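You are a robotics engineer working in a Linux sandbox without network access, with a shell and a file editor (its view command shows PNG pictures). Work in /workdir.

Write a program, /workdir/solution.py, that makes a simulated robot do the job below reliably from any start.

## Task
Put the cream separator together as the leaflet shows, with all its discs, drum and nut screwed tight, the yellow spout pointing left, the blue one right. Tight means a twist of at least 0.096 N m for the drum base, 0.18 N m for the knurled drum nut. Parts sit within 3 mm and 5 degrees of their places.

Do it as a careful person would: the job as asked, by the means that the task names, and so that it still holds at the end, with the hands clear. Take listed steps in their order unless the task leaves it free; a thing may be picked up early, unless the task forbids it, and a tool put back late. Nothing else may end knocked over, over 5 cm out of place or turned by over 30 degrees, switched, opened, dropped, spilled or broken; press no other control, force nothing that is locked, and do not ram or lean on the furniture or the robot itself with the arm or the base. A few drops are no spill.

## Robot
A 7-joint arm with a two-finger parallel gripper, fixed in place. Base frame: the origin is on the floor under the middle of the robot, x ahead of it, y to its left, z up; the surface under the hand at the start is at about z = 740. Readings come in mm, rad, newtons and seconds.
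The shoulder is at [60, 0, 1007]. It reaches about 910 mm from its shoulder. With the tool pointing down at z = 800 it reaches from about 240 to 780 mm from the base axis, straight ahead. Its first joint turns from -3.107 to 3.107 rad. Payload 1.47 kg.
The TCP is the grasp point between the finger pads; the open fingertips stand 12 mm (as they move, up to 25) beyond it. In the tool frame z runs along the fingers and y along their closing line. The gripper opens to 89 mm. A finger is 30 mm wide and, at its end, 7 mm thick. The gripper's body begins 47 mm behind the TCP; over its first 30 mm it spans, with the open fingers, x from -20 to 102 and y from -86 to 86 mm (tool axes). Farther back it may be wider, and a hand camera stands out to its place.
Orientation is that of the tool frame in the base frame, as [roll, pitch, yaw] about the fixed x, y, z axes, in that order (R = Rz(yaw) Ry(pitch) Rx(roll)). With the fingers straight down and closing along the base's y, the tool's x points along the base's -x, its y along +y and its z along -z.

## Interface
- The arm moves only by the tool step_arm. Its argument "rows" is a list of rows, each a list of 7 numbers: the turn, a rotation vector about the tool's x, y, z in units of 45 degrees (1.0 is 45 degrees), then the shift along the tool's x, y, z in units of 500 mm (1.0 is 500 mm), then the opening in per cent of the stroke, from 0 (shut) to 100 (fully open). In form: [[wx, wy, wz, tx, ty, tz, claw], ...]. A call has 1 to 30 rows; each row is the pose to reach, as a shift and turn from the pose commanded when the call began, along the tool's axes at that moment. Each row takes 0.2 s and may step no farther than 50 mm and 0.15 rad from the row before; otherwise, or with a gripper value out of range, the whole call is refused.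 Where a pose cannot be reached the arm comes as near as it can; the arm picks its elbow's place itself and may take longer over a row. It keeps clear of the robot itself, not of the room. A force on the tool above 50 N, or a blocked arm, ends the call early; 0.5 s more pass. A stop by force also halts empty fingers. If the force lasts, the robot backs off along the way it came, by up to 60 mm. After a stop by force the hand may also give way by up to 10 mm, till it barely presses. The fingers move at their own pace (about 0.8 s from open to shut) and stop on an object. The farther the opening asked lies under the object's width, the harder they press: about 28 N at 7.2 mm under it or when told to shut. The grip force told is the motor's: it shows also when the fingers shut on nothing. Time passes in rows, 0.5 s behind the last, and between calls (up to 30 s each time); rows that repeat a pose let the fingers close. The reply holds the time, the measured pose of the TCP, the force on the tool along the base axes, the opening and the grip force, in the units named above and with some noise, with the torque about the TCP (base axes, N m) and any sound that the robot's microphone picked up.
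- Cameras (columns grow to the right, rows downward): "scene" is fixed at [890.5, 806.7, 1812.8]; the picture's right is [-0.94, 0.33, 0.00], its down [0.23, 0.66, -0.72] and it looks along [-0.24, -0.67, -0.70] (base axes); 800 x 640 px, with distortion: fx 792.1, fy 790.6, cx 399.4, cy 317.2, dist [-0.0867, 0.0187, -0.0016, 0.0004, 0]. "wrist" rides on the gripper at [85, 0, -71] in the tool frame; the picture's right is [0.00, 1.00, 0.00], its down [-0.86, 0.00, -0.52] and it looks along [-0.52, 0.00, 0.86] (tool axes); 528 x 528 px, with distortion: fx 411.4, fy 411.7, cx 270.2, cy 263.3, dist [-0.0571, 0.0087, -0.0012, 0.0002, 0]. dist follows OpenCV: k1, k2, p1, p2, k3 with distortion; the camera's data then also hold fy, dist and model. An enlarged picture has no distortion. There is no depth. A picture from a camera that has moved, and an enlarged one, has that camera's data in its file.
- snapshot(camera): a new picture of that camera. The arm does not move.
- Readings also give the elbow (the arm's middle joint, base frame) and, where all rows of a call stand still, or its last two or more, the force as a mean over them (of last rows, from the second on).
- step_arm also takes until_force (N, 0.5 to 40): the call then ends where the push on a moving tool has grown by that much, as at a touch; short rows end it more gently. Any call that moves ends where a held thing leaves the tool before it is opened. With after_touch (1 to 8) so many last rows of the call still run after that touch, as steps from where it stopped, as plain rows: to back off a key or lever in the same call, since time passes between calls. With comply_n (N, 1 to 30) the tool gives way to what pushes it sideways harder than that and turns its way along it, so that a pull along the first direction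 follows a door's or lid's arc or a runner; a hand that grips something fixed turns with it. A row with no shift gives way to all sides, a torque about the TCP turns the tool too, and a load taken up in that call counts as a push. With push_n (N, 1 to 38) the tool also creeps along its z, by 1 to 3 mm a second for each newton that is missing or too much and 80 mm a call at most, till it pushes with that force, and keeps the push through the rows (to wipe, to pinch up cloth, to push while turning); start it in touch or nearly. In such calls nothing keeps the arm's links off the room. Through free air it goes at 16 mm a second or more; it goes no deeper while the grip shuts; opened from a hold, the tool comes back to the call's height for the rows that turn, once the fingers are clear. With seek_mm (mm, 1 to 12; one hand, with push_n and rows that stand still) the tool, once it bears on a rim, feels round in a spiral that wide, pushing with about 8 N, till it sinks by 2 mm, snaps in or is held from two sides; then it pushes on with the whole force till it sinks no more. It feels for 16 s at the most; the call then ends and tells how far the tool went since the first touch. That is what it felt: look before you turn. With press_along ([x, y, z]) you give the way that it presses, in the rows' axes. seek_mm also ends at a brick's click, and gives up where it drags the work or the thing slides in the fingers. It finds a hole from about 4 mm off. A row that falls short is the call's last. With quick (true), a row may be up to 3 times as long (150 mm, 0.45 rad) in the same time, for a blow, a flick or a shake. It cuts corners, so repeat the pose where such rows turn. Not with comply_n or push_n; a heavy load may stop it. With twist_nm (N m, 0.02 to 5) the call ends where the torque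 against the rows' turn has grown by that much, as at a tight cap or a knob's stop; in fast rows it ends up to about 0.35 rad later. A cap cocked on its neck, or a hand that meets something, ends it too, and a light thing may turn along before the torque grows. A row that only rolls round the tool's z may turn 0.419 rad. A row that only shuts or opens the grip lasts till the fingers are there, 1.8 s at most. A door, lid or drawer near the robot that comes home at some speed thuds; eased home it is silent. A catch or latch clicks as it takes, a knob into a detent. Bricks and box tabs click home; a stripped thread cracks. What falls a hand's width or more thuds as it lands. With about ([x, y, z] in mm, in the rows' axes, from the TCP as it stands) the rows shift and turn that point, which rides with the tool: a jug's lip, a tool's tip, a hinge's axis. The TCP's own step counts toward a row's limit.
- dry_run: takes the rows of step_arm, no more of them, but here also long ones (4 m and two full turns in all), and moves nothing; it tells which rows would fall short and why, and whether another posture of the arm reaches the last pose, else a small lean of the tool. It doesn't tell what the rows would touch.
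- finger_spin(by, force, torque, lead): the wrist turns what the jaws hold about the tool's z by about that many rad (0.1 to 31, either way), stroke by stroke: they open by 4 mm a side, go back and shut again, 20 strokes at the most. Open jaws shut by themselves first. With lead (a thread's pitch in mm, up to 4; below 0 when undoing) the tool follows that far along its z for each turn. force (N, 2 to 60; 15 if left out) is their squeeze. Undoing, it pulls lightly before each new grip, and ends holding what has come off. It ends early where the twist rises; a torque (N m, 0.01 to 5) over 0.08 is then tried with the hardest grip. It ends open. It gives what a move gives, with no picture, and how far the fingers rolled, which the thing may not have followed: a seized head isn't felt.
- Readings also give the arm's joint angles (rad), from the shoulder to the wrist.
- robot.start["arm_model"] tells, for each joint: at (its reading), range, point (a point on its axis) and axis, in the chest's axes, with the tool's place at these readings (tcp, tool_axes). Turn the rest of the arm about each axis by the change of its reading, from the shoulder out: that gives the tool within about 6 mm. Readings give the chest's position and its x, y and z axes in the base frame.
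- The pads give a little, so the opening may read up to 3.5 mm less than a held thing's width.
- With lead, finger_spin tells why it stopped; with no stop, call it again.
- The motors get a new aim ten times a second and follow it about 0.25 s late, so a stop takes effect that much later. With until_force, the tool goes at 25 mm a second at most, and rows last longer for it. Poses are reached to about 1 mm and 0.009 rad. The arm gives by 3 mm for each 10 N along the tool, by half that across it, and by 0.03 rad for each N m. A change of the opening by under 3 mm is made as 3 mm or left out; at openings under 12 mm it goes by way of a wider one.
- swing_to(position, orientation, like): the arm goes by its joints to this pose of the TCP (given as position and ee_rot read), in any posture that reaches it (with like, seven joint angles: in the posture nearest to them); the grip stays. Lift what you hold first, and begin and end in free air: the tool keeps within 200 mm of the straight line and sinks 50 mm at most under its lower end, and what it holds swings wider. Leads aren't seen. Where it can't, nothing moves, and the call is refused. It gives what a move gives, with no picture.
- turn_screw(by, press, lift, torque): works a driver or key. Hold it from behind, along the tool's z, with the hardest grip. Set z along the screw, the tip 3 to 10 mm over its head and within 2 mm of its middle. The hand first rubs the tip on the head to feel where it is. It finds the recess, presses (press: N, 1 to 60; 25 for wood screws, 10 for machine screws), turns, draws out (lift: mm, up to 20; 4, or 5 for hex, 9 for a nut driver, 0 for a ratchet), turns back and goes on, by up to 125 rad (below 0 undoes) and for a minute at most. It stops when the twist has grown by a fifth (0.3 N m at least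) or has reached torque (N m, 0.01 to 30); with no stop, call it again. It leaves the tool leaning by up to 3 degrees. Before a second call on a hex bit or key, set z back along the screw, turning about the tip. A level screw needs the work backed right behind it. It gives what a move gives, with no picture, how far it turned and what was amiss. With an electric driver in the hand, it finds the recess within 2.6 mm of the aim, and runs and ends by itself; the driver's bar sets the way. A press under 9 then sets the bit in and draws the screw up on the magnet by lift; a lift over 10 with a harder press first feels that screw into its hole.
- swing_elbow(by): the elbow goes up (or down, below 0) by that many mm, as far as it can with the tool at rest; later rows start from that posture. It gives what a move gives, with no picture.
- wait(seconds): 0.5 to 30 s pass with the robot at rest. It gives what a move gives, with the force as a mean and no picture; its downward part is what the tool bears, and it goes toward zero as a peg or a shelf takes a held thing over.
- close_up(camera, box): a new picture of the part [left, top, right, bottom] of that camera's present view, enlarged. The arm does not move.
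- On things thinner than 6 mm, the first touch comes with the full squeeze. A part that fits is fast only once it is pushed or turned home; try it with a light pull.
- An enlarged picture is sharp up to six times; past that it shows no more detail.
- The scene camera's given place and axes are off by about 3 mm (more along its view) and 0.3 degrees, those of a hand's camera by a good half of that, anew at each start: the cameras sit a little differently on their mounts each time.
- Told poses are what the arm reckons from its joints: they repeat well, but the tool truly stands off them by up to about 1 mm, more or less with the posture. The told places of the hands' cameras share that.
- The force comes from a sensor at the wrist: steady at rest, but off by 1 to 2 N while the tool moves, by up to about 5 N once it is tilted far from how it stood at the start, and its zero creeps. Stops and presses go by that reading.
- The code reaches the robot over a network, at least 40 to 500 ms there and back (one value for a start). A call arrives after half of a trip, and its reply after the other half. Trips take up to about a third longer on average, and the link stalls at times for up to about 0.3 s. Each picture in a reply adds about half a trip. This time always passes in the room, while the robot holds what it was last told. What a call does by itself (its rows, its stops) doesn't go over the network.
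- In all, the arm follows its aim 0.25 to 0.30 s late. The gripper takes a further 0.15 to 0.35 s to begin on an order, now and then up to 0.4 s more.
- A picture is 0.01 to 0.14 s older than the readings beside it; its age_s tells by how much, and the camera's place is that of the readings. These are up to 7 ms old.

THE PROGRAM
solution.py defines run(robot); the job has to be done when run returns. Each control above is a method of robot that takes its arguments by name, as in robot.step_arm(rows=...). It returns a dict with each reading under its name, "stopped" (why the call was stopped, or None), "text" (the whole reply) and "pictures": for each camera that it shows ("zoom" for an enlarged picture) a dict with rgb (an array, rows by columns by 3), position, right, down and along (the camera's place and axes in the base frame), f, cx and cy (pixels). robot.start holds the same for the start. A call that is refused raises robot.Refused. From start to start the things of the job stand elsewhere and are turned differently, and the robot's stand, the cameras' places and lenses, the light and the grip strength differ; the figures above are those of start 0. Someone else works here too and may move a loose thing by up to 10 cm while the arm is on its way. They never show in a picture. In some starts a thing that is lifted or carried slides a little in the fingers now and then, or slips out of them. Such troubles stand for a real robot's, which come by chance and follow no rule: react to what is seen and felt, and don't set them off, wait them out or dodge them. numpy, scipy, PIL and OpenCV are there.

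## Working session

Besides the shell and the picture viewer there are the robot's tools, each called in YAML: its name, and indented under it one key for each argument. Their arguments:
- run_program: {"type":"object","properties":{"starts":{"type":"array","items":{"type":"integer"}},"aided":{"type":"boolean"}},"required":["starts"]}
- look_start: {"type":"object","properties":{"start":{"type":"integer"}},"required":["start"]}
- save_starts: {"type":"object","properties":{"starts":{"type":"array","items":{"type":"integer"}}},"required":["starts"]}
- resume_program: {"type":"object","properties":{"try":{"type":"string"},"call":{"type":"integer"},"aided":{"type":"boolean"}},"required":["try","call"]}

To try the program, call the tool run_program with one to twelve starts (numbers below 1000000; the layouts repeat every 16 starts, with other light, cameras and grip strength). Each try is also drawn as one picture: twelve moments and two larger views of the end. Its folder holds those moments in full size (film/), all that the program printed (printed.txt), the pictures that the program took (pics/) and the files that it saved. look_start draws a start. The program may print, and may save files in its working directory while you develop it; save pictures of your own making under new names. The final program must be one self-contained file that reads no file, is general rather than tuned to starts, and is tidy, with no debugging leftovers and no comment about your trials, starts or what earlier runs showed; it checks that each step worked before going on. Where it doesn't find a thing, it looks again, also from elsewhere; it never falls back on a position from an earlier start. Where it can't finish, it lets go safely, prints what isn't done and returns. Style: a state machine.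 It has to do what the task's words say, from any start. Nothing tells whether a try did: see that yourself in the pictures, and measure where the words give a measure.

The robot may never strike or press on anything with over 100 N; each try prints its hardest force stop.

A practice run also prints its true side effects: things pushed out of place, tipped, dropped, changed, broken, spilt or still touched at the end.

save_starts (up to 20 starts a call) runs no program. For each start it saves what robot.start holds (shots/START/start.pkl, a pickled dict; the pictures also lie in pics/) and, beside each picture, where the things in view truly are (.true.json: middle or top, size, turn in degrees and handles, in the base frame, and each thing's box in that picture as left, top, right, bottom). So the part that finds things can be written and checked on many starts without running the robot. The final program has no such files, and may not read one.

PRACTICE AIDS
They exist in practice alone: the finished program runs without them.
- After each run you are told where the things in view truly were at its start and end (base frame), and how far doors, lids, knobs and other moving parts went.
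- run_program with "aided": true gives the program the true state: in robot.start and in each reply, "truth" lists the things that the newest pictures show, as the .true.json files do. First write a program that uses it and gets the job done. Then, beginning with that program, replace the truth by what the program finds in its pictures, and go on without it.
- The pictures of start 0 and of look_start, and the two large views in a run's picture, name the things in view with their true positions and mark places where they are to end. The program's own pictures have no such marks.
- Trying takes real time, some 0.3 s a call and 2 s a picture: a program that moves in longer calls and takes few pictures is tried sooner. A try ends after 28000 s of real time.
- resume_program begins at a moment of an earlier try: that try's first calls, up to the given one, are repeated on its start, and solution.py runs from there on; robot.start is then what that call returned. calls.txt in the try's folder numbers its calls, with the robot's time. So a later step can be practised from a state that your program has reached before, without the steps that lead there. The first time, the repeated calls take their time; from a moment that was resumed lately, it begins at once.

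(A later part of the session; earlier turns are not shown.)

```bash
cd /workdir; cat src/b_vision.py
```

```text
# ---------------------------------------------------------------- pictures

def ramp(values, zero, one):
    return np.clip((values - zero) / (one - zero), 0, 1)


def hues(image):
    """How far red outweighs green, and green blue."""
    logs = np.log(image + 10)
    return logs[..., 0] - logs[..., 1], logs[..., 1] - logs[..., 2]


def camera_pose(picture):
    axes = np.c_[picture["right"], picture["down"], picture["along"]]
    return pose(Rotation.from_matrix(axes).as_matrix(), picture["position"])


class View:
    """A picture of the hand camera, with the tool's pose and opening."""

    def __init__(self, picture, tool, mount, correction, gap):
        self.tool = tool
        self.told = tool @ mount
        self.camera = self.told @ correction
        self.fingers = finger_boxes(gap) + np.array([-1.0, 1.0])[:, None]
        self.focal = np.array([picture["f"], picture.get("fy", picture["f"])])
        self.centre = np.array([picture["cx"], picture["cy"]])
        self.lens = np.array(picture.get("dist", np.zeros(5)), float)
        self.image = cv2.GaussianBlur(picture["rgb"].astype(np.float32), (0, 0), 0.7)
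        self.size = np.array(self.image.shape[1::-1])
        self.colours = self._colours()
        self.edges = self._edges()

    def _colours(self):
        """How much each pixel has of each colour, with the table as the measure of the light."""
        warm, sunny = hues(self.image)
        table = (warm < -0.12) & (sunny > 0.08) & (sunny < 0.5)
        cast, usual = 0.0, 110.0
        if table.mean() > 0.02:
            cast = np.median((warm + sunny)[table])
            usual = max(85.0, np.median(self.image[table, 1]))
        balanced = np.minimum(self.image * np.exp(np.float32([-cast / 2, 0, cast / 2])), 238)
        warm, sunny = hues(balanced)
        value = balanced.max(2)
        glare = ramp(value, 190, 235)
        green = ramp(warm, -0.10, -0.17) * ramp(sunny, 0.08, 0.15) * ramp(sunny, 0.55, 0.45)
        dark = ramp(value / usual, 0.55, 0.35)
        plain = ramp(np.abs(warm + 0.03), 0.26, 0.12) * ramp(np.abs(sunny - 0.07), 0.26, 0.14)
        return {"table": green * ramp(value / usual, 0.25, 0.45),
                "dark": dark * ramp(np.abs(sunny - 0.1), 0.45, 0.3),
                "steel": plain * (1 - dark),
                "bright": plain * ramp(value / usual, 1.0, 1.3),
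                "red": ramp(warm, 0.25, 0.45) * ramp(sunny, 0.5, 0.35),
                "gold": ramp(sunny + 0.2 * glare, 0.36, 0.5) * ramp(warm, -0.15, -0.05),
                "wood": ramp(warm, 0.0, 0.07) * ramp(sunny, 0.1, 0.2),
                "blue": ramp(sunny, -0.05, -0.2),
                "other": 1 - green * ramp(value / usual, 0.25, 0.45)}

    def _edges(self):
        """Edge strength times the cosine and sine of twice its direction."""
        logs = np.log(self.image + 30)
        dx = cv2.Sobel(logs, cv2.CV_32F, 1, 0) / 8
        dy = cv2.Sobel(logs, cv2.CV_32F, 0, 1) / 8
        double = np.dstack([(dx * dx - dy * dy).sum(2), (2 * dx * dy).sum(2)])
        power = np.linalg.norm(double, axis=2, keepdims=True)
        return cv2.GaussianBlur(double / (power + 0.06 ** 2), (0, 0), 0.8)

    @property
    def eye(self):
        return self.camera[:3, 3]

    def project(self, points):
        seen = apply(inverse(self.camera), points)
        flat = np.clip(seen[..., :2] / np.maximum(seen[..., 2:], 1.0), -1.5, 1.5)
        x, y = flat[..., 0], flat[..., 1]
        k1, k2, p1, p2, k3 = self.lens
        square = x * x + y * y
        scale = 1 + square * (k1 + square * (k2 + square * k3))
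        bent = np.stack([x * scale + 2 * p1 * x * y + p2 * (square + 2 * x * x),
                         y * scale + p1 * (square + 2 * y * y) + 2 * p2 * x * y], -1)
        return bent * self.focal + self.centre

    def inside(self, pixels, border=3):
        return ((pixels > border) & (pixels < self.size - 1 - border)).all(-1)

    def sample(self, image, pixels):
        """An image's values at a two-dimensional array of pixels."""
        return cv2.remap(image, pixels.astype(np.float32), None, cv2.INTER_LINEAR,
                         borderMode=cv2.BORDER_REPLICATE)

    def open_area(self):
        """The pixels that the fingers leave free."""
        area = np.ones(self.size[::-1], np.float32)
        for low, high in self.fingers:
            corners = apply(self.tool, list(itertools.product(*zip(low, high))))
            cv2.fillConvexPoly(area, cv2.convexHull(self.project(corners).astype(np.int32)), 0)
        return cv2.erode(area, np.ones((9, 9)), borderValue=0)

    def shows(self, points, things):
        """Which points are in the picture, hidden neither by the fingers nor by things."""
        shown = self.inside(self.project(points))
        to_tool = inverse(self.tool)
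        local = apply(to_tool, points)
        rays = apply(to_tool, self.eye) - local
        for low, high in self.fingers:
            enter, leave = ray_spans(local, rays, low, high)
            shown &= (enter > leave) | (leave < 0)
        for shape, place in things:
            for solid in shape.solids:
                to_solid = inverse(place @ solid.place)
                shown[shown] = ~solid.hides(apply(to_solid, points[shown]),
                                            apply(to_solid, self.eye))
        return shown

    def outline(self, shape, place, others):
        """The visible outline: points, their pixels, the normals in the picture,
        and the share of the outline that nothing else hides."""
        spacing = max(2.0, 4.0 * norm(place[:3, 3] - self.eye) / self.focal[0])
        points, tangents = [], []
        for solid in shape.solids:
            frame = place @ solid.place
            local, along = solid.outline(apply(inverse(frame), self.eye), spacing)
            points.append(apply(frame, local))
            tangents.append(along @ frame[:3, :3].T)
        for start, end in (apply(place, line) for line in shape.lines):
            points.append(np.linspace(start, end, 20))
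            tangents.append(np.tile(unit(end - start), (20, 1)))
        points, tangents = np.vstack(points), np.vstack(tangents)
        own = np.ones(len(points), bool)
        for solid in shape.solids:
            to_solid = inverse(place @ solid.place)
            own &= ~solid.hides(apply(to_solid, points), apply(to_solid, self.eye))
        points, tangents = points[own], tangents[own]
        shown = self.shows(points, others)
        points, tangents = points[shown], tangents[shown]
        pixels = self.project(points)
        along = unit(self.project(points + 0.2 * tangents) - pixels)
        return points, pixels, along[:, ::-1] * [1, -1], shown.mean()

    def edge_offsets(self, pixels, normals, window):
        """How far along each normal the likeliest edge lies, and its strength (0 to 1)."""
        steps = np.arange(-window - 1, window + 1.01, 0.5)
        line = pixels[:, None] + steps[:, None] * normals[:, None]
        side = (normals[:, ::-1] * [1, -1])[:, None]
        values = sum(self.sample(self.image, line + k * side) for k in (-1, 0, 1)) / 3
        slope = np.linalg.norm(values[:, 2:] - values[:, :-2], axis=2)
        before, here, after = slope[:, :-2], slope[:, 1:-1], slope[:, 2:]
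        contrast = here / (values[:, 2:-2].mean(2) + 30)
        strength = contrast ** 2 / (contrast ** 2 + 0.06 ** 2)
        strength *= (here >= before) & (here > after)
        best = np.argmax(strength * np.exp(-0.8 * (steps[2:-2] / window) ** 2), 1)
        pick = np.arange(len(best)), best
        bend = np.minimum(before[pick] - 2 * here[pick] + after[pick], -1e-6)
        between = np.clip(0.5 * (before[pick] - after[pick]) / bend, -1, 1)
        return steps[2:-2][best] + 0.5 * between, strength[pick]

    def colour_match(self, shape, place, others):
        """The share of the visible surface that has the part's colour."""
        solid = shape.solids[0]
        points, normals = solid.surface(max(3.0, solid.radius / 6))
        points, normals = apply(place, points + 0.3 * normals), normals @ place[:3, :3].T
        facing = (unit(self.eye - points) * normals).sum(1)
        points, facing = points[facing > 0.2], facing[facing > 0.2]
        shown = self.shows(points, [(shape, place), *others])
        if not shown.any():
            return 0.0
        match = self.sample(self.colours[solid.colour], self.project(points[shown])[None])[0]
        return float(np.average(match, weights=facing[shown]))


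# ---------------------------------------------------------------- fitting outlines

class Fit:
    """A part's pose.  support: the share of its outline that lies on edges;
    shown: the share that was in sight; matches: the edge points that it rests on."""

    def __init__(self, shape, place, support=0.0, shown=0.0, matches=()):
        self.shape, self.place = shape, place
        self.support, self.shown, self.matches = support, shown, matches

    @property
    def thing(self):
        return self.shape, self.place

    @property
    def good(self):
        return self.support > 0.5 and self.shown > 0.15


def slide(view, shape, place, shifts, others=()):
    """The best of the shifted poses by edge direction alone: (score, pose)."""
    points, _, normals, _ = view.outline(shape, place, others)
    if len(points) < 15:
        return 0.0, place
    keep = slice(None, None, len(points) // 150 + 1)
    points, normals = points[keep], normals[keep]
    double = np.c_[normals[:, 0] ** 2 - normals[:, 1] ** 2, 2 * normals[:, 0] * normals[:, 1]]
    pixels = view.project(points + shifts[:, None])
    scores = ((view.sample(view.edges, pixels) * double).sum(2) * view.inside(pixels)).mean(1)
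    return float(scores.max()), shifted(place, shifts[scores.argmax()])


def grid(reach, step, heights=(0,)):
    """Level shifts out to a distance, at each of some heights."""
    ticks = np.arange(-int(reach / step), int(reach / step) + 1) * step
    return np.array([(x, y, z) for x in ticks for y in ticks for z in heights
                     if math.hypot(x, y) <= reach], float)


def refine(views, shape, place, loose, others=()):
    """Fits a part's outline to the edges in some views.  loose tells how far the
    pose may be off: three shifts and three turns, in base axes."""
    total, fit = np.zeros(6), Fit(shape, place)
    for window in (5.0, 4.0, 3.0, 2.0, 2.0):
        normal, pull = np.eye(6), -total / np.maximum(loose, 1e-9)
        hits, shares, matches = [], [], []
        for view in views:
            points, pixels, normals, share = view.outline(shape, place, others)
            if len(points) < 15:
                continue
            offsets, strength = view.edge_offsets(pixels, normals, window)
            slope = np.stack([((view.project(points + 0.1 * axis) - pixels) * normals).sum(1)
                              for axis in np.eye(3)], 1) / 0.1
            rates = np.c_[slope, np.cross(points - place[:3, 3], slope)] * loose
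            weights = strength / (1 + (offsets / (0.35 * window)) ** 2)
            weights *= min(1.0, 40 / len(points)) / 0.5 ** 2
            normal += rates.T @ (rates * weights[:, None])
            pull += rates.T @ (weights * offsets)
            hits.append(strength * ramp(np.abs(offsets), 1.8, 0.9))
            shares.append(share)
            matches.append((view, apply(inverse(place), points),
                            pixels + offsets[:, None] * normals, normals, weights))
        if not hits:
            break
        step = np.linalg.solve(normal, pull) * loose
        total += step
        place = shifted(turned(place, step[3:], place[:3, 3]), step[:3])
        fit = Fit(shape, place, float(np.concatenate(hits).mean()), max(shares), matches)
    return fit


def locate(view, shape, place, shifts, loose, others=()):
    """Looks for a part among shifted poses and fits it there."""
    return refine([view], shape, slide(view, shape, place, shifts, others)[1], loose, others)


def spread(shift, height, tilt, yaw=0.0):
    return np.array([shift, shift, height, tilt, tilt, yaw])


def likely_spots(view, marks, table, count):
    """Where on the table the colours of a view suggest that a part stands."""
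    cell, area = 2.0, view.open_area()
    ticks = np.arange(-1, 1, cell / (0.9 * (view.eye[2] - table) + 60))
    along = view.camera[:3, 2]
    middle = view.eye + along * (table - view.eye[2]) / along[2]
    x, y = np.meshgrid(*(middle[k] + ticks * len(ticks) * cell / 2 for k in (0, 1)))
    score = np.ones(x.shape, np.float32)
    for inner, outer, height, colour in marks:
        pixels = view.project(np.dstack([x, y, 0 * x + table + height]))
        offsets = np.arange(-int(outer / cell) - 1, int(outer / cell) + 2) * cell
        radius = np.hypot(*np.meshgrid(offsets, offsets))
        kernel = (ramp(radius, inner - 1, inner + 1) * ramp(radius, outer + 1, outer - 1))
        kernel = (kernel / kernel.sum()).astype(np.float32)
        seen = view.sample(area, pixels)
        match = cv2.filter2D(view.sample(view.colours[colour], pixels) * seen, -1, kernel)
        score *= np.clip(match / np.maximum(cv2.filter2D(seen, -1, kernel), 0.7), 0.02, 1)
    score **= 1 / len(marks)
    peaks = np.argwhere((score >= cv2.dilate(score, np.ones((15, 15)))) & (score > 0.3))
    peaks = sorted(map(tuple, peaks), key=lambda peak: -score[peak])[:count]
    return [(float(score[peak]), np.array([x[peak], y[peak], table])) for peak in peaks]


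def spun(view, shape, poses, shifts, others):
    """The best of some poses, each with its best shift."""
    return max((slide(view, shape, place, shifts, others) for place in poses),
               key=lambda scored: scored[0])[1]


def aim_pipe(view, shape, place, others):
    """A spout's pose turned to where its pipe shows, or None if it shows nowhere."""
    pipe = shape.pipe
    tracks = apply(pipe.place, [(0, side, along) for side in (0, -17, 17)
                                for along in np.linspace(10, pipe.top - 4, 16)])
    poses = [place @ pose(rot(yaw * UP)) for yaw in np.radians(np.arange(0, 360, 2))]
    points = np.array([apply(spout_pose, tracks) for spout_pose in poses])
    shown = view.shows(points.reshape(-1, 3), [(shape.body, place), *others])
    colour = view.sample(view.colours[pipe.colour], view.project(points))
    spine, left, right = np.split(colour * shown.reshape(colour.shape), 3, axis=1)
    scores = (spine * (1 - np.minimum(left, right))).mean(1)
    best = sum(np.roll(scores, shift) / (3 + abs(shift)) for shift in range(-4, 5)).argmax()
    if scores[best] < 0.4:
        return None
    poses = [poses[best] @ pose(rot(yaw * UP)) for yaw in np.radians(np.arange(-6, 7))]
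    return spun(view, shape, poses, grid(1.5, 0.5), others)


def prop_up(view, fit, others):
    """The better of a fit on the table and one with the part propped up on something."""
    shape, place = fit.thing
    poses = [raised(place, 4), raised(place, 8)]
    for tilt, yaw in itertools.product((0.07, 0.15, 0.3), np.radians(np.arange(0, 360, 45))):
        poses.append(turned(place, tilt * level(yaw + math.pi / 2),
                            place[:3, 3] + shape.radius * level(yaw)))
    propped = refine([view], shape, spun(view, shape, poses, grid(9, 1.0), others),
                     spread(3, 2, 0.05, 0.1 * shape.keyed), others)
    return propped if propped.support > max(0.65, fit.support + 0.12) else fit


def looseness(shape, place):
    """How far the pose of a part on the table may be off."""
    if lean(place) > 1:
        return spread(3, 1, 0.04, 0.1)
    return spread(3, *shape.stand[1:], 0.1 if shape.keyed else 0)


def standing_fits(view, shape, table, others, propped=False):
    """Scored fits of a part that stands on the table."""
    for mark, spot in likely_spots(view, shape.marks, table, 10 if shape is DISC else 3):
        if mark < 0.45:
            continue
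        place = pose(None, spot + shape.stand[0] * UP)
        place = slide(view, shape.body, place, grid(7 + shape.top / 8, 1.5), others)[1]
        if shape.pipe:
            place = aim_pipe(view, shape, place, others)
        elif shape.keyed:
            place = spun(view, shape, [place @ pose(rot(yaw * UP))
                                       for yaw in np.radians(np.arange(0, 90, 3))],
                         grid(0, 1), others)
        if place is None:
            continue
        fit = refine([view], shape, place, looseness(shape, place), others)
        if propped:
            fit = prop_up(view, fit, others)
        colour = view.colour_match(shape, fit.place, others)
        if fit.support > 0.5 and fit.shown > 0.45 and colour > 0.4:
            yield fit.support * (mark * colour * fit.shown) ** 0.5, fit


def propped_fits(view, shape, table, others):
    """Scored fits of a part that has come to rest partly on something else."""
    return standing_fits(view, shape, table, others, propped=True)


def on_table(view, fit, others):
    """Whether the table shows on most sides of a lying part."""
    middle = apply(fit.place, 0.4 * fit.shape.top * UP) - fit.shape.rolls[0][0] * UP
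    ring = middle + 0.7 * fit.shape.top * np.array([level(angle) for angle in range(44)])
    ring = ring[view.shows(ring, others)]
    if len(ring) < 9:
        return False
    return view.sample(view.colours["table"], view.project(ring)[None]).mean() > 0.6


def lying_fits(view, shape, table, others):
    """Scored fits of a part that lies on its side."""
    spots = [spot for _, spot in likely_spots(
        view, [(0, 16, 20, "other"), (0, 16, 20, shape.solids[0].colour), (60, 80, 0, "table")],
        table, 30)]
    spots = [spot for spot in spots
             if view.shows(spot[None] + 15 * UP, others)[0]
             and all(norm(spot[:2] - place[:2, 3]) > other.radius + 8 for other, place in others)]
    for spot in spots[:4]:
        place = spun(view, shape, [shape.lying(spot, yaw)
                                   for yaw in np.radians(np.arange(0, 360, 10))],
                     grid(45, 2.5), others)
        fit = refine([view], shape, place, looseness(shape, place), others)
        colour = view.colour_match(shape, fit.place, others)
        if fit.support > 0.48 and fit.shown > 0.6 and colour > 0.6 and on_table(view, fit, others):
            yield fit.support * (colour * fit.shown) ** 0.5, fit


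def detect(views, wanted, table, fixed, finder=standing_fits):
    """The parts that some views show on the table.  wanted tells how many of each
    shape there can be; fixed are things whose places are known."""
    scored = [found for view in views for shape in wanted
              for found in finder(view, shape, table, fixed)]
    scored.sort(key=lambda found: -found[0] - 0.3 * (found[1].shape.radius > 60))
    things = []
    for _, fit in scored:
        known = [*fixed, *things]
        if sum(shape is fit.shape for shape, _ in things) >= wanted[fit.shape]:
            continue
        if any(apart(place, fit.place) < 0.8 * (shape.radius + fit.shape.radius)
               for shape, place in known if lean(fit.place) < 1):
            continue
        if fit.matches[0][0].outline(*fit.thing, known)[3] > 0.4:
            things.append(refine(views, *fit.thing, looseness(*fit.thing), known).thing)
    return things


def calibrate(fits, rim_height):
    """The camera's error on its mount and the housing's pose, from fits of the housing
    in many views and the height at which the fingers touched its rim."""
    first = fits[0].place
    start = pose(rot(heading(first[:3, 0]) * UP),
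                 [*first[:2, 3], rim_height - HOUSING.top])
    matches = [match for fit in fits for match in fit.matches]
    loose = np.r_[2, 2, 2, 0.004, 0.004, 0.004, 5, 5, 0.2, 0.05, np.full(3 * len(matches), 0.3)]

    def unpack(scaled):
        values = scaled * loose
        housing = shifted(start @ pose(rot(values[9] * UP)), values[6:9])
        return pose(rot(values[3:6]), values[:3]), housing, values[10:].reshape(-1, 3)

    def errors(scaled):
        correction, housing, sags = unpack(scaled)
        parts = [scaled]
        for (view, points, pixels, normals, weights), sag in zip(matches, sags):
            view.camera = view.told @ correction
            misses = view.project(apply(housing, points) + sag) - pixels
            parts.append((misses * normals).sum(1) * np.sqrt(weights))
        return np.concatenate(parts)

    return unpack(least_squares(errors, np.zeros(len(loose))).x)[:2]
```

```bash
cd /workdir; cat src/c_arm.py
```

```text
# ---------------------------------------------------------------- the arm

SHOULDER = np.array([60.0, 0.0, 1007.0])
TABLE = 740.0
BALL = unit(box_points([((-1, -1, -1), (1, 1, 0))], 0.4))


class Setback(Exception):
    """A step did not work and has to be tried again."""


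def tool_pose(readings):
    return pose(Rotation.from_euler("xyz", readings["ee_rot"]).as_matrix(), readings["position"])


def azimuth(point):
    return heading(point - SHOULDER)


def around(radius, way, height):
    """A point at a radius and azimuth from the first joint."""
    return SHOULDER * [1, 1, 0] + radius * level(way) + height * UP


def bearing(tool):
    """A tool pose as radius, azimuth, height, swivel from that azimuth, and tilt vector."""
    way, yaw = azimuth(tool[:3, 3]), heading(tool[:3, 1]) + math.pi / 2
    return np.r_[norm(tool[:2, 3] - SHOULDER[:2]), way, tool[2, 3], wrap(yaw - way),
                 rotvec(downward(yaw).T @ tool[:3, :3])]


def from_bearing(values):
    return pose(downward(values[1] + values[3]) @ rot(values[4:]), around(*values[:3]))


def headroom(tool):
    """How far the tool can rise before the arm is stretched out."""
    lifts = np.arange(-300, 600, 5.0)
    behind = tool[:3, 3] - 247 * tool[:3, 2] - SHOULDER + lifts[:, None] * UP
    along = behind @ tool[:3, 2]
    across = np.linalg.norm(np.cross(behind, tool[:3, 2]), axis=1)
    return lifts[np.hypot(along, across - 76) < 638].max(initial=lifts[0])


def paced(leg, stride):
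    """Poses along a leg, a row apart, that start and stop gently."""
    steps = [inverse(one) @ other for one, other in zip(leg, leg[1:])]
    effort = np.cumsum([0] + [max(norm(step[:3, 3]) / stride, norm(rotvec(step[:3, :3])) / 0.13,
                                  1e-6) for step in steps])
    if effort[-1] < 0.15:
        return [leg[-1]]
    counts = np.arange(1, int(effort[-1]) + 4)
    speeds = np.minimum(3, np.minimum(counts, counts[::-1]))
    marks = np.interp(np.cumsum(speeds) / speeds.sum() * effort[-1], effort, range(len(leg)))
    indices = np.minimum(marks.astype(int), len(steps) - 1)
    return [between(leg[index], leg[index + 1], mark - index)
            for index, mark in zip(indices, marks)]


class Linkage:
    """The arm's joints: what they reach, and where the links then are."""

    def __init__(self, start):
        model = start["arm_model"]
        self.angles = np.array(model["at"])
        self.low, self.high = np.array(model["range"]).T
        self.points = np.array(model["point"]) + start["chest position"]
        self.axes = unit(np.array(model["axis"]))
        self.tool = tool_pose(start)

    def forward(self, joints):
        """The tool's pose, and a point and the direction of each joint's axis."""
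        frame, points, axes = pose(), [], []
        for point, axis, angle in zip(self.points, self.axes, joints - self.angles):
            points.append(apply(frame, point))
            axes.append(frame[:3, :3] @ axis)
            turn = rot(axis * angle)
            frame = frame @ pose(turn, point - turn @ point)
        return frame @ self.tool, np.array(points), np.array(axes)

    def solve(self, tool, joints=None):
        """Joint angles for a pose with the elbow up, and whether they reach it."""
        if joints is None:
            _, way, _, swivel = bearing(tool)[:4]
            joints = np.array([way, 0.2, 0, 1.6, 0, 1.3, -swivel])
        ease = np.array([1, 1, 0.2, 1, 1, 1, 1])
        for _ in range(25):
            reached, points, axes = self.forward(joints)
            error = np.r_[(tool[:3, 3] - reached[:3, 3]) / 300,
                          rotvec(tool[:3, :3] @ reached[:3, :3].T)]
            if norm(error) < 0.004:
                return joints, True
            rates = np.vstack([np.cross(axes, reached[:3, 3] - points).T / 300, axes.T]) * ease
            step = rates.T @ np.linalg.solve(rates @ rates.T + 1e-3 * np.eye(6), error) * ease
            joints = np.clip(joints + step * min(1, 0.4 / np.abs(step).max()), self.low, self.high)
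        return joints, False

    def links(self, joints):
        """Points on the underside of the wrist and forearm."""
        tool, points, _ = self.forward(joints)
        elbow, wrist = points[3], points[5]
        balls = [(apply(tool, [0, 0, -250]), 50), (wrist, 68),
                 *((middle, 55) for middle in np.linspace(wrist, elbow, 6)[1:4])]
        return np.vstack([middle + radius * BALL for middle, radius in balls])


class Arm:
    """Moves the tool through poses, works the fingers and takes pictures.

    tool: the measured pose, which scatters about the commanded one.
    goal: the pose last asked for, or where the tool was stopped.
    aim: the best guess at the commanded pose, from which the rows count.
    """

    def __init__(self, robot):
        self.robot = robot
        self.linkage = Linkage(robot.start)
        self.read(robot.start)
        self.opening = self.gap
        self.mount = inverse(self.tool) @ camera_pose(robot.start["pictures"]["wrist"])
        self.correction = pose()

    def read(self, reply, goal=None):
        """Takes in the readings; returns why the call was stopped, if it was."""
        self.tool = tool_pose(reply)
        self.joints = np.array(reply["joint angles"])
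        self.gap = reply["finger_gap"]
        if goal is None or reply["stopped"] or differ(goal, self.tool, 2.0, 0.02):
            self.goal, self.aim, self.readings = self.tool, self.tool, 1
        else:
            self.readings = min(self.readings + 1, 6)
            self.goal, self.aim = goal, between(goal, self.tool, 1 / self.readings)
        return reply["stopped"] or ""

    def look(self):
        reply = self.robot.wait(seconds=0.5)
        self.tool, self.gap = tool_pose(reply), reply["finger_gap"]
        picture = self.robot.snapshot(camera="wrist")["pictures"]["wrist"]
        return View(picture, self.tool, self.mount, self.correction, self.gap)

    def rows(self, poses):
        rows, turn = [], np.zeros(3)
        for target in poses:
            step = inverse(self.aim) @ target
            least = rotvec(step[:3, :3])
            turn = min((least, least - 2 * math.pi * unit(least)),
                       key=lambda option: norm(option - turn))
            rows.append([*turn / (math.pi / 4), *step[:3, 3] / 500,
                         min(100, 100 * self.opening / STROKE)])
        return np.array(rows).tolist()

    def step(self, poses, **options):
        """One call through some poses; tells whether it ended at a touch."""
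        reply = self.robot.step_arm(rows=self.rows(poses), **options)
        stopped = self.read(reply, None if "comply_n" in options else poses[-1])
        touched = "until_force" in options and "force" in stopped
        if stopped and not touched:
            raise Setback(stopped)
        return touched

    def reaches(self, legs):
        """Whether the arm can follow some legs from where it is."""
        poses = [target for leg in legs for target in leg[1:]]
        ends = np.cumsum([len(leg) - 1 for leg in legs]) - 1
        picks = np.union1d(np.linspace(0, ends[-1], 30 - len(ends)).astype(int), ends)
        try:
            reply = self.robot.dry_run(rows=self.rows([poses[pick] for pick in picks]))
        except self.robot.Refused:
            return False
        return not reply.get("would fall short")

    def follow(self, legs, stride=42.0):
        """Runs along legs, each a list of poses, and comes to rest."""
        poses = [target for leg in legs for target in paced(leg, stride)]
        poses += poses[-1:]
        while poses:
            count = 1
            while count < min(30, len(poses)) and not differ(self.aim, poses[count], math.inf, 2.4):
                count += 1
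            self.step(poses[:count])
            if differ(self.tool, poses[count - 1], 20.0, 0.1):
                raise Setback("the arm fell short of its aim")
            poses = poses[count:]
            if poses:
                poses[:1] = paced([self.aim, poses[0]], stride)

    def move(self, target, stride=42.0):
        self.follow([[self.aim, target]], stride)

    def settle(self, target):
        """Goes to a pose nearby, as closely as the arm can."""
        for _ in range(2):
            self.move(target, 20.0)
            if not differ(self.tool, target, 0.9, 0.009):
                return

    def rise(self, height, stride=20.0):
        """Goes straight up, as far as the arm reaches."""
        self.move(raised(self.goal, np.clip(headroom(self.goal), 0, height)), stride)

    def lower(self, height, force, stride=5.0, **options):
        """Lowers the tool to a height, unless it touches first; tells whether it did."""
        drop = self.goal[2, 3] - height
        count = int(np.clip(drop / stride + 1, 1, 30))
        return self.step([raised(self.goal, -drop * (row + 1) / count) for row in range(count)],
                         until_force=force, **options)

    def grip(self, opening):
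        self.opening = opening
        self.step([self.aim] * 3)

    def spin(self, **options):
        """Turns what is between the fingers; tells whether the twist was reached."""
        stopped = self.read(self.robot.finger_spin(**options))
        self.opening = self.gap
        return "torque asked" in stopped

    def swing(self, tool):
        """Goes to a pose in free air by the joints, elbow up; tells whether it could."""
        try:
            self.read(self.robot.swing_to(
                position=tool[:3, 3].tolist(), like=self.linkage.solve(tool)[0].tolist(),
                orientation=Rotation.from_matrix(tool[:3, :3]).as_euler("xyz").tolist()))
        except self.robot.Refused:
            return False
        return True

    @property
    def wound_up(self):
        """Whether the elbow has strayed far from its plain place."""
        swing, _, upper_arm, _, forearm, bend, _ = self.joints
        aside = wrap(swing - azimuth(apply(self.tool, [0, 0, -200])))
        return abs(aside) > 0.9 or abs(upper_arm) > 1.1 or abs(forearm) > 2.2 or bend < 0.1


# ---------------------------------------------------------------- keeping clear

def tool_points(gap):
    """Points on the hand and its fingers, in the tool frame."""
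    return np.vstack([HAND_POINTS, box_points(finger_boxes(gap), 6.0)])


def arch(heights):
    """The lowest line over some heights that sags nowhere."""
    heights = np.array(heights)
    for _ in range(len(heights) ** 2):
        heights[1:-1] = np.maximum(heights[1:-1], (heights[:-2] + heights[2:]) / 2)
    return heights


class Room:
    """What stands on the table, as maps of heights grown by several margins."""

    CELL, HALF = 2.5, 1100.0
    CROWDING = {26: 0.0, 16: 0.5, 9: 1.5, 4: 4.0, 1: 9.0}

    def __init__(self, linkage, things, backdrop=None):
        """backdrop: a pose beyond which, along its x, the leaflet and the wall may rise."""
        self.linkage = linkage
        ticks = np.arange(-self.HALF, self.HALF, self.CELL, dtype=np.float32)
        heights = np.zeros((len(ticks), len(ticks)), np.float32)
        if backdrop is not None:
            heights += np.maximum(0, 1.5 * np.add.outer(
                *((ticks - backdrop[k, 3]) * backdrop[k, 0] for k in (0, 1))))
        for shape, place in things:
            points = apply(place, shape.cloud)
            np.maximum.at(heights, self.cells(points), points[:, 2] - TABLE)
        self.maps = {}
        for margin in self.CROWDING:
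            size = 2 * round(margin / self.CELL) + 1
            grown = cv2.dilate(heights, cv2.getStructuringElement(cv2.MORPH_ELLIPSE, (size, size)))
            self.maps[margin] = np.where(grown > 0, TABLE + grown + 0.7 * margin, -np.inf)

    def cells(self, points):
        inside = np.clip(points[:, :2] + self.HALF, 0, 2 * self.HALF - self.CELL)
        return tuple((inside / self.CELL).round().astype(int).T)

    def lift(self, points, margin):
        """How far some points must rise to clear everything by a margin."""
        return float((self.maps[margin][self.cells(points)] - points[:, 2]).max())

    def strain(self, tool, carried):
        """How awkward a pose is for the arm and the points that the tool carries."""
        swivel = abs(bearing(tool)[3])
        if headroom(tool) < 30 or swivel > 2.75:
            return math.inf
        joints, reached = self.linkage.solve(tool)
        links = self.linkage.links(joints)
        lowest = min(links[:, 2].min(), apply(tool, HAND_POINTS)[:, 2].min())
        if not reached or joints[5] < 0.3 or lowest < TABLE + 12:
            return math.inf
        points = np.vstack([apply(tool, carried), links])
        crowding = min((cost for margin, cost in self.CROWDING.items()
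                        if self.lift(points, margin) <= 0), default=math.inf)
        elbow, twist, bend, roll = joints[3:]
        return (crowding + 0.2 * (abs(twist) + abs(roll) + swivel) + 6 * max(0, abs(roll) - 2.5)
                + 5 * max(0, 0.55 - bend) + 5 * max(0, elbow - 2.6) + 3 * max(0, 1.0 - elbow))

    def routes(self, start, goal, carried, may_tilt=True):
        """Ways to a goal, each as legs that go up, over everything and down."""
        first, last = bearing(start), bearing(goal)
        drawn_in = [np.r_[min(end[0], 540), end[1:]] for end in (first, last)]
        upright = [np.r_[end[:4], 0.2 * end[4:]] for end in drawn_in]
        for stops in ([], drawn_in, upright) if may_tilt else ([], drawn_in):
            track, gone = [first], [0.0]
            for one, other in zip([first, *stops], [*stops, last]):
                change = np.abs(other - one)
                length = max(math.hypot(change[0], change[1] * max(one[0], other[0])),
                             200 * (change[3] + norm(change[4:])))
                count = int(length / 25) + 2
                track += list(np.linspace(one, other, count)[1:])
                gone += list(np.linspace(0, length, count)[1:] + gone[-1])
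            gone = np.array(gone)
            floors = TABLE + np.minimum(145, 1.5 * np.minimum(gone, gone[-1] - gone))
            poses = self.overhead([from_bearing(values) for values in track], floors, carried)
            if poses:
                yield [[start, poses[0]], poses, [poses[-1], goal]]

    def overhead(self, poses, floors, carried):
        """The poses raised till they clear things and floors, as far as the arm reaches.
        None if that is not far enough, or if the wrist would pass through its dead centre."""
        joints, wanted, needed = None, [], []
        for tool, floor in zip(poses, floors):
            joints = self.linkage.solve(tool, joints)[0]
            points = np.vstack([apply(tool, carried), self.linkage.links(joints)])
            lowest = points[:, 2].min()
            wanted.append(max(0, self.lift(points, 26), floor - lowest))
            needed.append(max(self.lift(points, 9), TABLE - lowest))
        heights = np.array([tool[2, 3] for tool in poses])
        lifts = np.minimum(arch(heights + wanted) - heights, [headroom(tool) for tool in poses])
        if (lifts < needed).any():
            return None
        poses, joints, bends = [raised(tool, lift) for tool, lift in zip(poses, lifts)], None, []
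        for tool in poses:
            joints = self.linkage.solve(tool, joints)[0]
            bends.append(joints[5])
        return poses if min(bends) >= min(0.35, bends[0] - 0.1, bends[-1] - 0.1) else None
```

```bash
cd /workdir; sed -n 1,520p src/d_job.py
```

```text
# ---------------------------------------------------------------- the leaflet

SLANT = math.pi / 4
DISC_PITCH = 4.15


class Grip:
    """How the fingers take a part.

    height: of the lowest fingertip over the part's underside.
    width, opening: the gap when holding, and on the way in and out.
    radius, roll: where a wall is pinched off the axis, and how far it leans out.
    tilts: how far the hand may lean.
    stem: where along its axis the part is taken when it lies on its side.
    plate: where along its axis it has a plate by which to move it if the stem is hemmed in.
    """

    def __init__(self, height, width, opening, radius=0.0, roll=0.0,
                 tilts=(0, 0.25, 0.5, SLANT), stem=None, plate=None):
        self.height, self.width, self.opening = height, width, opening
        self.radius, self.roll, self.tilts = radius, roll, tilts
        self.stem, self.plate = stem, plate
        self.inside = opening < width
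        self.reach = finger_reach(width)

    def standing_holds(self, shape):
        """Tool poses in the frame of a standing part, each with its cost."""
        for yaw, tilt, side in itertools.product(np.radians(np.arange(0, 360, 15)), self.tilts,
                                                 (1, -1) if self.radius else (1,)):
            out = side * downward(yaw)[:, 1]
            if shape.keyed and out[0] > 0.8:
                continue
            turn = rot(np.cross(UP, out) * self.roll) @ downward(yaw, tilt)
            along = FINGER_HALF_WIDTH * tilt / SLANT
            height = self.height + (FINGER_HALF_WIDTH - along) * math.sin(tilt)
            pipe_unseen = shape.keyed and (out[0] < -0.1 or math.cos(yaw) < 0.5)
            yield (2.5 * tilt + 0.6 * pipe_unseen,
                   pose(turn, self.radius * out + height * UP - turn @ [-along, 0, self.reach]))

    def stem_holds(self, place):
        """Tool poses in the frame of a lying part, leaning toward its top and to a side."""
        middle, yaw = apply(place, self.stem * UP), heading(place[:3, 2])
        for tilt, roll in itertools.product((SLANT, 0.6, 0.4, 0.2, 0),
                                            (0, 0.14, -0.14, 0.28, -0.28)):
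            aside = rot(roll * place[:3, 2])
            low = (FINGER_HALF_WIDTH * math.sin(tilt)
                   + (self.opening / 2 + 7) * abs(math.tan(roll)))
            tip = middle + (TABLE + 3 + low - middle[2]) * aside[:, 2]
            for turn in (aside @ downward(yaw + math.pi, tilt), aside @ downward(yaw, -tilt)):
                yield (6 * (SLANT - tilt) + 8 * abs(roll),
                       inverse(place) @ pose(turn, tip - self.reach * turn[:, 2]))

    def plate_holds(self, place):
        """Tool poses in the frame of a lying part that pinch the upper edge of its plate."""
        for roll, radius, side in itertools.product(np.linspace(-0.8, 0.8, 9), (17, 23), (1, -1)):
            out = level(heading(place[2, :2]) + roll)
            turn = np.c_[np.cross(side * UP, -out), side * UP, -out]
            yield (6 + radius / 20 + abs(roll),
                   pose(turn, (radius + self.reach) * out + self.plate * UP))

    def holds(self, shape, place):
        if lean(place) < 1:
            return self.standing_holds(shape)
        return [*self.stem_holds(place), *(self.plate_holds(place) if self.plate else ())]


class Step:
    """A part's turn in the leaflet.  Heights are those of its underside over the table.

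    seat: its height when in place.
    entered: the height under which it has found its way in.
    push: the force with which it is set on.
    yaw: where its pipe points, from straight behind the housing.
    torque: the twist that screws it tight.
    press: for a part that slides the last of its way alone, how the open fingers press it.
    play: how far off the axis it may sit, if that has to be checked from above.
    """

    def __init__(self, shape, grip, seat, entered, push=7.0, yaw=None, torque=None,
                 press=None, play=None):
        self.shape, self.grip, self.seat, self.entered = shape, grip, seat, entered
        self.push, self.yaw, self.torque, self.press, self.play = push, yaw, torque, press, play


STEPS = [
    Step(BASE, Grip(72, 16.2, 36, stem=58, plate=7.2), 90, 99, push=5, torque=0.14),
    Step(RING, Grip(-1.5, 4.5, 14, radius=35.2, tilts=(SLANT,)), 98, 111, push=3,
         press=Grip(4, 68, 68, tilts=(SLANT,)), play=1.4),
    Step(CONE, Grip(38, 22.2, 42, stem=45), 104.7, 187, push=10),
    *(Step(DISC, Grip(20.2, 13, 0, tilts=(SLANT,)), 109 + DISC_PITCH * count, 174, push=2.5,
           press=Grip(21, 36, 36, tilts=(0,))) for count in range(7)),
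    Step(BRASS, Grip(25, 28.9, 48), 138, 144),
    Step(COVER, Grip(63.5, 40.6, 60), 102, 115),
    Step(NUT, Grip(2.5, 32.6, 50), 178.2, 193, push=5, torque=0.26),
    Step(BLUE, Grip(35, 5, 14, radius=64), 105.3, 108.5, yaw=-math.pi / 2),
    Step(YELLOW, Grip(24, 5, 16, radius=64), 146.6, 150, yaw=math.pi / 2),
    Step(CHAMBER, Grip(38, 74.8, STROKE), 181, 184.5),
    Step(FLOAT, Grip(14, 13.2, 24), 198.7, 203, push=3, play=2.0),
    Step(BOWL, Grip(82, 6, 24, radius=95.3, roll=0.166), 227.9, 231.5),
    Step(TAP, Grip(103.1, 22, 42, stem=106.5), 233.9, 252, push=8),
]

# Camera radius and azimuths for looking over the whole table.
SURVEYS = [(440, np.radians([-75, -45, -15, 15, 45, 75])),
           (330, np.radians([-90, -60, -30, 0, 30, 60, 90])),
           (520, np.radians([-82, -60, -37, -15, 7, 30, 52, 75]))]

# Swivel, tilt and sideways offset of the views that calibrate the camera.
CALIBRATION = [(2.2, 0.2, -40), (1.3, SLANT, 40), (0.7, 0.3, 0), (0.0, -0.1, 0),
               (-0.7, 0.3, 0), (-1.3, SLANT, -40), (-2.2, 0.2, 40)]

# Shifts by which a part that rests on a rim is tried again.
FEELS = [np.zeros(3)] + [radius * level(radius + 1.26 * 2 * count)
                         for radius in (1.2, 2.4) for count in range(5)]

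MAX_SETBACKS = 8


def cheapest(options, count, limit=math.inf):
    """The best few of some (cost, thing) options that cost less than a limit."""
    options = sorted(options, key=lambda option: option[0])
    return [thing for cost, thing in options[:count] if cost < limit]


# ---------------------------------------------------------------- the job

class Job:
    """The state machine.  Each state is a method that returns the next one."""

    def __init__(self, robot):
        self.arm = Arm(robot)
        self.steps = list(STEPS)
        self.stack, self.loose = [], []
        self.overview = []
        self.backdrop = None
        self.place = None
        self.hold = None
        self.held = False
        self.failed_grips, self.setbacks, self.presses = [], 0, 0

    def run(self):
        state = self.survey
        while state:
            try:
                state = state()
            except (Setback, self.arm.robot.Refused) as reason:
                print(f"{self.step.shape.name}: {reason}")
                self.setbacks += 1
                state = None if state == self.give_up else self.recover
            if self.setbacks > MAX_SETBACKS:
                state, self.setbacks = self.give_up, 0

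    # ------------------------------------------------------------ what is known

    @property
    def step(self):
        return self.steps[0] if self.steps else STEPS[-1]

    @property
    def housing(self):
        return self.stack[0][1]

    @property
    def others(self):
        return self.stack + self.loose

    @property
    def stack_top(self):
        return max((place[2, 3] + shape.top for shape, place in self.stack), default=TABLE)

    @property
    def viewing_distance(self):
        return max(190, 2.4 * self.step.shape.radius + 60) + self.step.shape.top / 2

    def seat(self, yaw=0.0):
        """Where the present part belongs; yaw turns a part that may point any way."""
        step = self.step
        return self.housing @ pose(rot((step.yaw or yaw) * UP), step.seat * UP)

    def room(self, *things):
        return Room(self.arm.linkage, [*self.others, *things], self.backdrop)

    def carried(self, hold=None):
        """Points on the hand, and on the present part if the hand has it."""
        if hold is None:
            return tool_points(self.arm.opening)
        return np.vstack([tool_points(self.step.grip.width),
                          apply(inverse(hold), self.step.shape.hull)])

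    def bare(self, points):
        """The share of some spots of the table that were seen uncovered."""
        points = points * [1, 1, 0] + TABLE * UP
        seen = [(view, view.project(points)) for view in self.overview]
        return np.any([(view.sample(view.colours["table"], pixels[None])[0] > 0.4)
                       & view.inside(pixels) for view, pixels in seen], 0).mean()

    def take_stock(self, views):
        """Forgets the loose parts that some views miss, and finds those not yet known."""
        for thing in list(self.loose):
            rest = [other for other in self.others if other is not thing]
            near = [view for view in views if view.outline(*thing, rest)[3] > 0.7]
            if near and refine(near, *thing, looseness(*thing), rest).support < 0.4:
                self.loose = [other for other in self.loose if other is not thing]
        shapes = [step.shape for step in self.steps]
        for finder, sought in ((standing_fits, shapes),
                               (lying_fits, [shape for shape in shapes if shape.rolls]),
                               (propped_fits, shapes[:1])):
            missing = Counter(sought) - Counter(shape for shape, _ in self.loose)
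            self.loose += detect(views, missing, self.housing[2, 3], self.others, finder)
        depths = [apply(inverse(self.housing) @ place, shape.hull)[:, 0].max()
                  for shape, place in self.others]
        if self.backdrop is not None:
            depths.append((inverse(self.housing) @ self.backdrop)[0, 3])
        self.backdrop = self.housing @ pose(None, [max(200, *depths), 0, 0])

    # ------------------------------------------------------------ getting about

    def travel(self, goal, *things):
        """Goes to a pose by the first clear way that the arm can follow."""
        carried = self.carried(self.hold if self.held else None)
        for legs in self.room(*things).routes(self.arm.aim, goal, carried, not self.held):
            if self.arm.reaches(legs):
                return self.arm.follow(legs, 36.0 if self.held else 42.0)
        raise Setback("there is no clear way")

    def viewpoint(self, turn, point, distance):
        """A tool pose from which a point shows clear of the fingers."""
        sight = self.arm.mount[:3, 3] + distance * np.array([-0.36, 0, 0.933])
        return pose(turn, point - turn @ sight)

    def lookout(self, radius, way, height=620.0):
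        """A tool pose with the camera high over the table, looking down."""
        turn, height = downward(way, 0.68), max(TABLE + height, self.stack_top + 190)
        return pose(turn, around(radius, way, height) - turn @ self.arm.mount[:3, 3])

    def look_round(self, radius, ways):
        self.arm.opening = STROKE
        views = []
        for way in ways[::-1] if azimuth(self.arm.tool[:3, 3]) > 0 else ways:
            try:
                self.travel(self.lookout(radius, way))
            except Setback:
                self.unwind(way)
            views.append(self.arm.look())
        return views

    def unwind(self, way):
        """Brings the arm to a plain posture, high over the table near an azimuth."""
        arm = self.arm
        if self.stack:
            try:
                self.travel(self.lookout(460, azimuth(arm.tool[:3, 3])))
            except Setback:
                arm.rise(TABLE + 450 - arm.tool[2, 3], 42.0)
        if not any(arm.swing(self.lookout(460, way + aside))
                   for aside in (0, 0.3, -0.3, 0.7, -0.7, 1.2, -1.2)):
            raise Setback("the arm cannot swing round")

    def straighten(self):
        if self.arm.wound_up:
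            self.unwind(azimuth(self.housing[:3, 3]))

    def back_off(self):
        """Opens the fingers and draws them straight up."""
        self.held = False
        self.arm.grip(self.step.grip.opening)
        self.arm.rise(45)

    # ------------------------------------------------------------ planning

    def hover(self, tool):
        """A pose from which to view the part before a grasp, as far off as the arm reaches."""
        middle = apply(self.place, self.step.shape.top / 2 * UP)
        near, far = self.over(tool), self.viewpoint(tool[:3, :3], middle, self.viewing_distance)
        poses = (between(near, far, share) for share in np.arange(1, 0, -0.1))
        return next((hover for hover in poses if headroom(hover) > 15), near)

    def over(self, tool):
        """The tool straight above a grasp, its fingertips just over the part."""
        top = apply(self.place, self.step.shape.hull)[:, 2].max()
        return raised(tool, top + 12 - apply(tool, self.carried())[:, 2].min())

    def seatable(self, hold):
        """Whether the part can go onto the stack as it is held."""
        return lean(hold) > math.pi - (0.15 if self.step.torque else 1.05)

    def seats(self, room, hold):
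        """The part's poses on the stack that suit the arm, the best first."""
        yaws = [0.0] if self.step.yaw else np.radians(np.arange(0, 360, 15))
        swivel = bearing(self.place @ hold)[3]
        return cheapest(((room.strain(seat @ hold, HAND_POINTS)
                          + 0.2 * abs(bearing(seat @ hold)[3] - swivel), seat)
                         for seat in map(self.seat, yaws)), 10)

    def free_spots(self, room):
        """Spots of the table with room for the present part, the nearest first."""
        way, patch = azimuth(self.housing[:3, 3]), grid(self.step.shape.radius + 12, 8)
        spots = [around(radius, way + off, self.housing[2, 3])
                 for radius in range(320, 680, 35) for off in np.arange(-1.2, 1.21, 0.08)]
        spots = [spot for spot in spots
                 if room.lift(spot + patch, 9) <= 0 and self.bare(spot + patch) > 0.95]
        spots.sort(key=lambda spot: norm(spot - self.place[:3, 3]))
        return spots[:36:min(3, 1 + len(spots) // 14)]

    def stands(self, room, hold):
        """Poses on free spots of the table, first those that are upright."""
        spots, radius = self.free_spots(room), self.step.shape.radius
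        tipping = unit(np.cross(hold[:3, 2], -UP))
        carried = tool_points(self.step.grip.opening)
        for askew in (0.0, 0.25, 0.5):
            places = [pose(rot(yaw * UP) @ rot(askew * tipping),
                           spot + radius * math.sin(askew) * UP)
                      for spot in spots for yaw in np.radians(np.arange(0, 360, 30))]
            yield from cheapest(((room.strain(place @ hold, carried)
                                  + apart(place, self.place) / 300, place)
                                 for place in places), 8, 6.0)

    def beds(self, room, hold):
        """Poses in which a part that is held by its plate lies with its stem free."""
        shape, grip, options = self.step.shape, self.step.grip, []
        carried = np.vstack([tool_points(grip.opening), self.carried(hold)])
        for spot, yaw in itertools.product(self.free_spots(room), np.radians(range(0, 360, 20))):
            place = shape.lying(spot, yaw)
            onward = min(room.strain(place @ other, tool_points(grip.opening))
                         for _, other in itertools.islice(grip.stem_holds(place), 2))
            for roll in (-0.6, -0.3, 0, 0.3, 0.6) if onward < math.inf else ():
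                rolled = place @ pose(rot((math.pi + roll - heading(hold[:3, 3])) * UP))
                options.append((room.strain(rolled @ hold, carried) + 2 * onward
                                + apart(place, self.place) / 300, rolled))
        return cheapest(options, 12)

    def rests(self, room, hold):
        """Poses in which to leave the part on the table."""
        return self.beds(room, hold) if abs(hold[2, 1]) > 0.9 else self.stands(room, hold)

    def destination(self, room, start, hold, places):
        """The first of some places to which the part can be carried, or None."""
        for place in places(room, hold):
            if any(room.routes(start, raised(place @ hold, 30), self.carried(hold), False)):
                return place
        return None

    def grasp_cost(self, room, hold, carried):
        step, tool = self.step, self.place @ hold
        cost = room.strain(tool, carried)
        if cost == math.inf:
            return cost
        points = apply(tool, carried)
        low = points[points[:, 2] < TABLE + 11]
        if len(low):
            cost += 5 * (1 - self.bare(low)) + (low[:, 2].min() < TABLE)
        if not self.seatable(hold):
            cost += 10
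        elif step.yaw:
            cost += room.strain(self.seat() @ hold, HAND_POINTS)
        return cost + 3 * sum(norm(rotvec(turn.T @ tool[:3, :3])) < 0.5
                              for turn in self.failed_grips)

    def plan(self):
        """The best hold on the present part with which the arm can go all the way."""
        shape, grip = self.step.shape, self.step.grip
        room, full = self.room(), self.room((shape, self.place))
        carried = self.carried()
        options = [(cost + self.grasp_cost(room, hold, carried), hold)
                   for cost, hold in grip.holds(shape, self.place)]
        for hold in cheapest(options, 40):
            tool = self.place @ hold
            hover, over = self.hover(tool), self.over(tool)
            ways = itertools.product(full.routes(self.arm.aim, hover, carried),
                                     itertools.islice(full.routes(hover, over, carried), 1))
            if not any(self.arm.reaches([*to, *down, [over, tool]]) for to, down in ways):
                continue
            places = self.seats if self.seatable(hold) else self.rests
            if self.destination(room, raised(tool, 30), hold, places) is not None:
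                return hold
        raise Setback("the hand finds no room to take it")

    # ------------------------------------------------------------ measuring

    def sight(self, reach):
        """Measures the present part where it rests, or sees that it is still there if
        the fingers hide much of it."""
        shape, view = self.step.shape, self.arm.look()
        loose = looseness(shape, self.place)
        fit = refine([view], shape, self.place, loose, self.others)
        if fit.shown < 0.6:
            if fit.shown > 0.15 and fit.support < 0.3:
                raise Setback("it is no longer where it was seen")
            return
        moved = locate(view, shape, self.place, grid(reach, 1.0), loose, self.others)
        if moved.support > fit.support - 0.1:
            fit = moved
        if fit.support < 0.72 and lean(self.place) < 1:
            fit = prop_up(view, fit, self.others)
        if fit.support < 0.4 or view.colour_match(shape, fit.place, self.others) < 0.3:
            raise Setback("it is no longer where it was seen")
        self.place = fit.place

    def sight_held(self, view):
        """Measures the part in the fingers; tells whether it can go onto the stack so."""
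        shape, grip = self.step.shape, self.step.grip
        if abs(self.arm.gap - grip.width) > 3.5:
            self.held = False
            raise Setback("it is not in the fingers")
        expected = view.tool @ inverse(self.hold)
        aimed = aim_pipe(view, shape, expected, ()) if shape.pipe else None
        if aimed is not None and not differ(aimed, expected, math.inf, 0.25):
            expected = aimed
        yaw = 0.03 if shape.keyed else 0.0
        fit = refine([view], shape, expected, spread(1.0, 0.7, 0.015, yaw))
        if fit.support < 0.7:
            pad, axis = apply(view.tool, [0, 0, grip.reach - 8]), view.tool[:3, 1]
            most = 0.3 if self.seatable(self.hold) else 1.9
            swung = [turned(expected, swing * axis, pad) for swing in np.arange(-most, most, 0.05)]
            slid = spun(view, shape, swung, grid(5, 1.0, np.arange(-10, 3, 1.5)), ())
            slid = refine([view], shape, slid, spread(3, 3, 0.1, 3 * yaw))
            if slid.support > max(0.55, fit.support + 0.08):
                fit = slid
        if fit.support > 0.45:
            self.hold = inverse(fit.place) @ view.tool
        elif grip.inside:
            self.held = False
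            raise Setback("it does not show on the fingers")
        return self.seatable(self.hold) and (fit.support > 0.45 or self.setbacks > 2)

    def stack_shift(self, view, place):
        """How far from its known place the stack shows in a view, past the present part."""
        index = max(k for k, (shape, _) in enumerate(self.stack) if shape.radius > 60)
        shape, known = self.stack[index]
        fit = locate(view, shape.body, known, grid(3, 0.5), spread(0.8, 0.4, 0),
                     [(self.step.shape, place), *self.stack[index + 1:]])
        return (fit.place[:3, 3] - known[:3, 3]) * fit.good

    def check_poses(self):
        """Tool poses that show the present part on the stack from several sides."""
        shape, seat = self.step.shape, self.seat()
        way, room = azimuth(seat[:3, 3]), self.room((shape, seat))
        middle = apply(seat, max(shape.top / 2, self.stack_top - 55 - seat[2, 3]) * UP)
        best_tilt, options = 0.35 if self.step.play else -0.35, []
        for swivel, tilt in itertools.product(np.arange(-2.1, 2.2, 0.7), (-0.35, 0, 0.35, 0.7)):
            tool = self.viewpoint(downward(way + swivel, tilt), middle, self.viewing_distance)
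            end_on = abs(level(way + swivel) @ seat[:3, 0]) if shape.pipe else 0
            options.append((room.strain(tool, tool_points(STROKE)) + 4 * abs(tilt - best_tilt)
                            + 2 * end_on
                            + 0.4 * abs(swivel - bearing(self.arm.tool)[3]), tool))
        poses = []
        for tool in cheapest(options, 20, 7.5):
            if all(differ(tool, other, math.inf, 1.0) for other in poses):
                poses.append(tool)
        return poses[:3]

    def count_discs(self, view, seat):
        """How many more discs than known lie on the stack, by the height of the top one."""
        under = [thing for thing in self.stack if thing[0] is not DISC]
        fit = locate(view, DISC, seat, grid(0, 1, np.arange(-9, 28, 0.5)),
                     spread(0.3, 0.4, 0.004), under)
        count = round((fit.place[2, 3] - seat[2, 3]) / DISC_PITCH) + 1
        away = (sum(step.shape is DISC for step in self.steps)
                - sum(shape is DISC for shape, _ in self.loose))
        return count if fit.support > 0.6 and 0 < count <= away else 0

    def sight_seated(self, view):
        """What a view shows on the stack: how many of the coming steps are done, and
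        else the pose of the present part if it sits amiss."""
        step, shape = self.step, self.step.shape
        shift = self.stack_shift(view, self.seat())
        seat = shifted(self.seat(), shift)
        if shape is DISC:
            return self.count_discs(view, seat), None
        start = aim_pipe(view, shape, seat, self.stack) if shape.pipe else seat
        if start is None:
            return 0, None
        seated = locate(view, shape, start, grid(1.5, 0.5),
                        spread(0.6, 0.4, 0.006, 0.05 * shape.keyed), self.stack)
        heights = [1.0] if step.play else np.arange(3, self.stack_top - seat[2, 3] + 4, 1.0)
        amiss = locate(view, shape, start, grid(7, 1.0, heights),
                       spread(3, 3, 0.15, 0.1 * shape.keyed), self.stack)
        best = seated
        if amiss.support > seated.support + 0.12 and differ(amiss.place, seated.place, 2.5, 0.07):
            best = amiss
        if best.support < 0.6 or view.colour_match(*best.thing, self.stack) < 0.45:
            return 0, None
        if (best is seated and apart(seated.place, seat) < (step.play or 2.6)
                and not differ(seated.place, seat, math.inf, 0.05)):
            return 1, None
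        return 0, shifted(best.place, -shift)

    # ------------------------------------------------------------ the states

    def survey(self):
        """Looks over the table and finds the housing."""
        self.unwind(azimuth(self.arm.tool[:3, 3]))
        for radius, ways in SURVEYS:
            self.overview = self.look_round(radius, ways)
            for _, place in detect(self.overview, {HOUSING: 1}, TABLE, []):
                way = azimuth(place[:3, 3])
                yaw = way + wrap(4 * (heading(place[:3, 0]) - way)) / 4
                self.stack = [(HOUSING, pose(rot(yaw * UP), place[:3, 3]))]
                return self.calibrate
        print("The housing is not to be found.")
        return self.give_up

    def calibrate(self):
        """Measures the housing and the camera's error on its mount."""
        arm, way = self.arm, azimuth(self.housing[:3, 3])
        arm.correction = pose()
        self.straighten()
        rim, fits = apply(self.housing, HOUSING.top * UP), []
        for swivel, tilt, aside in CALIBRATION:
            turn = downward(way + swivel, tilt)
            tool = self.viewpoint(turn, rim + aside * turn[:, 1] - 35 * turn[:, 0], 240)
            if self.room().strain(tool, self.carried()) < 4:
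                self.travel(tool)
                fits.append(locate(arm.look(), HOUSING, self.housing, grid(9, 1.0),
                                   spread(3, 2, 0.004, 0.05)))
        fits = [fit for fit in fits if fit.good]
        if len(fits) < 4:
            self.stack = []
```

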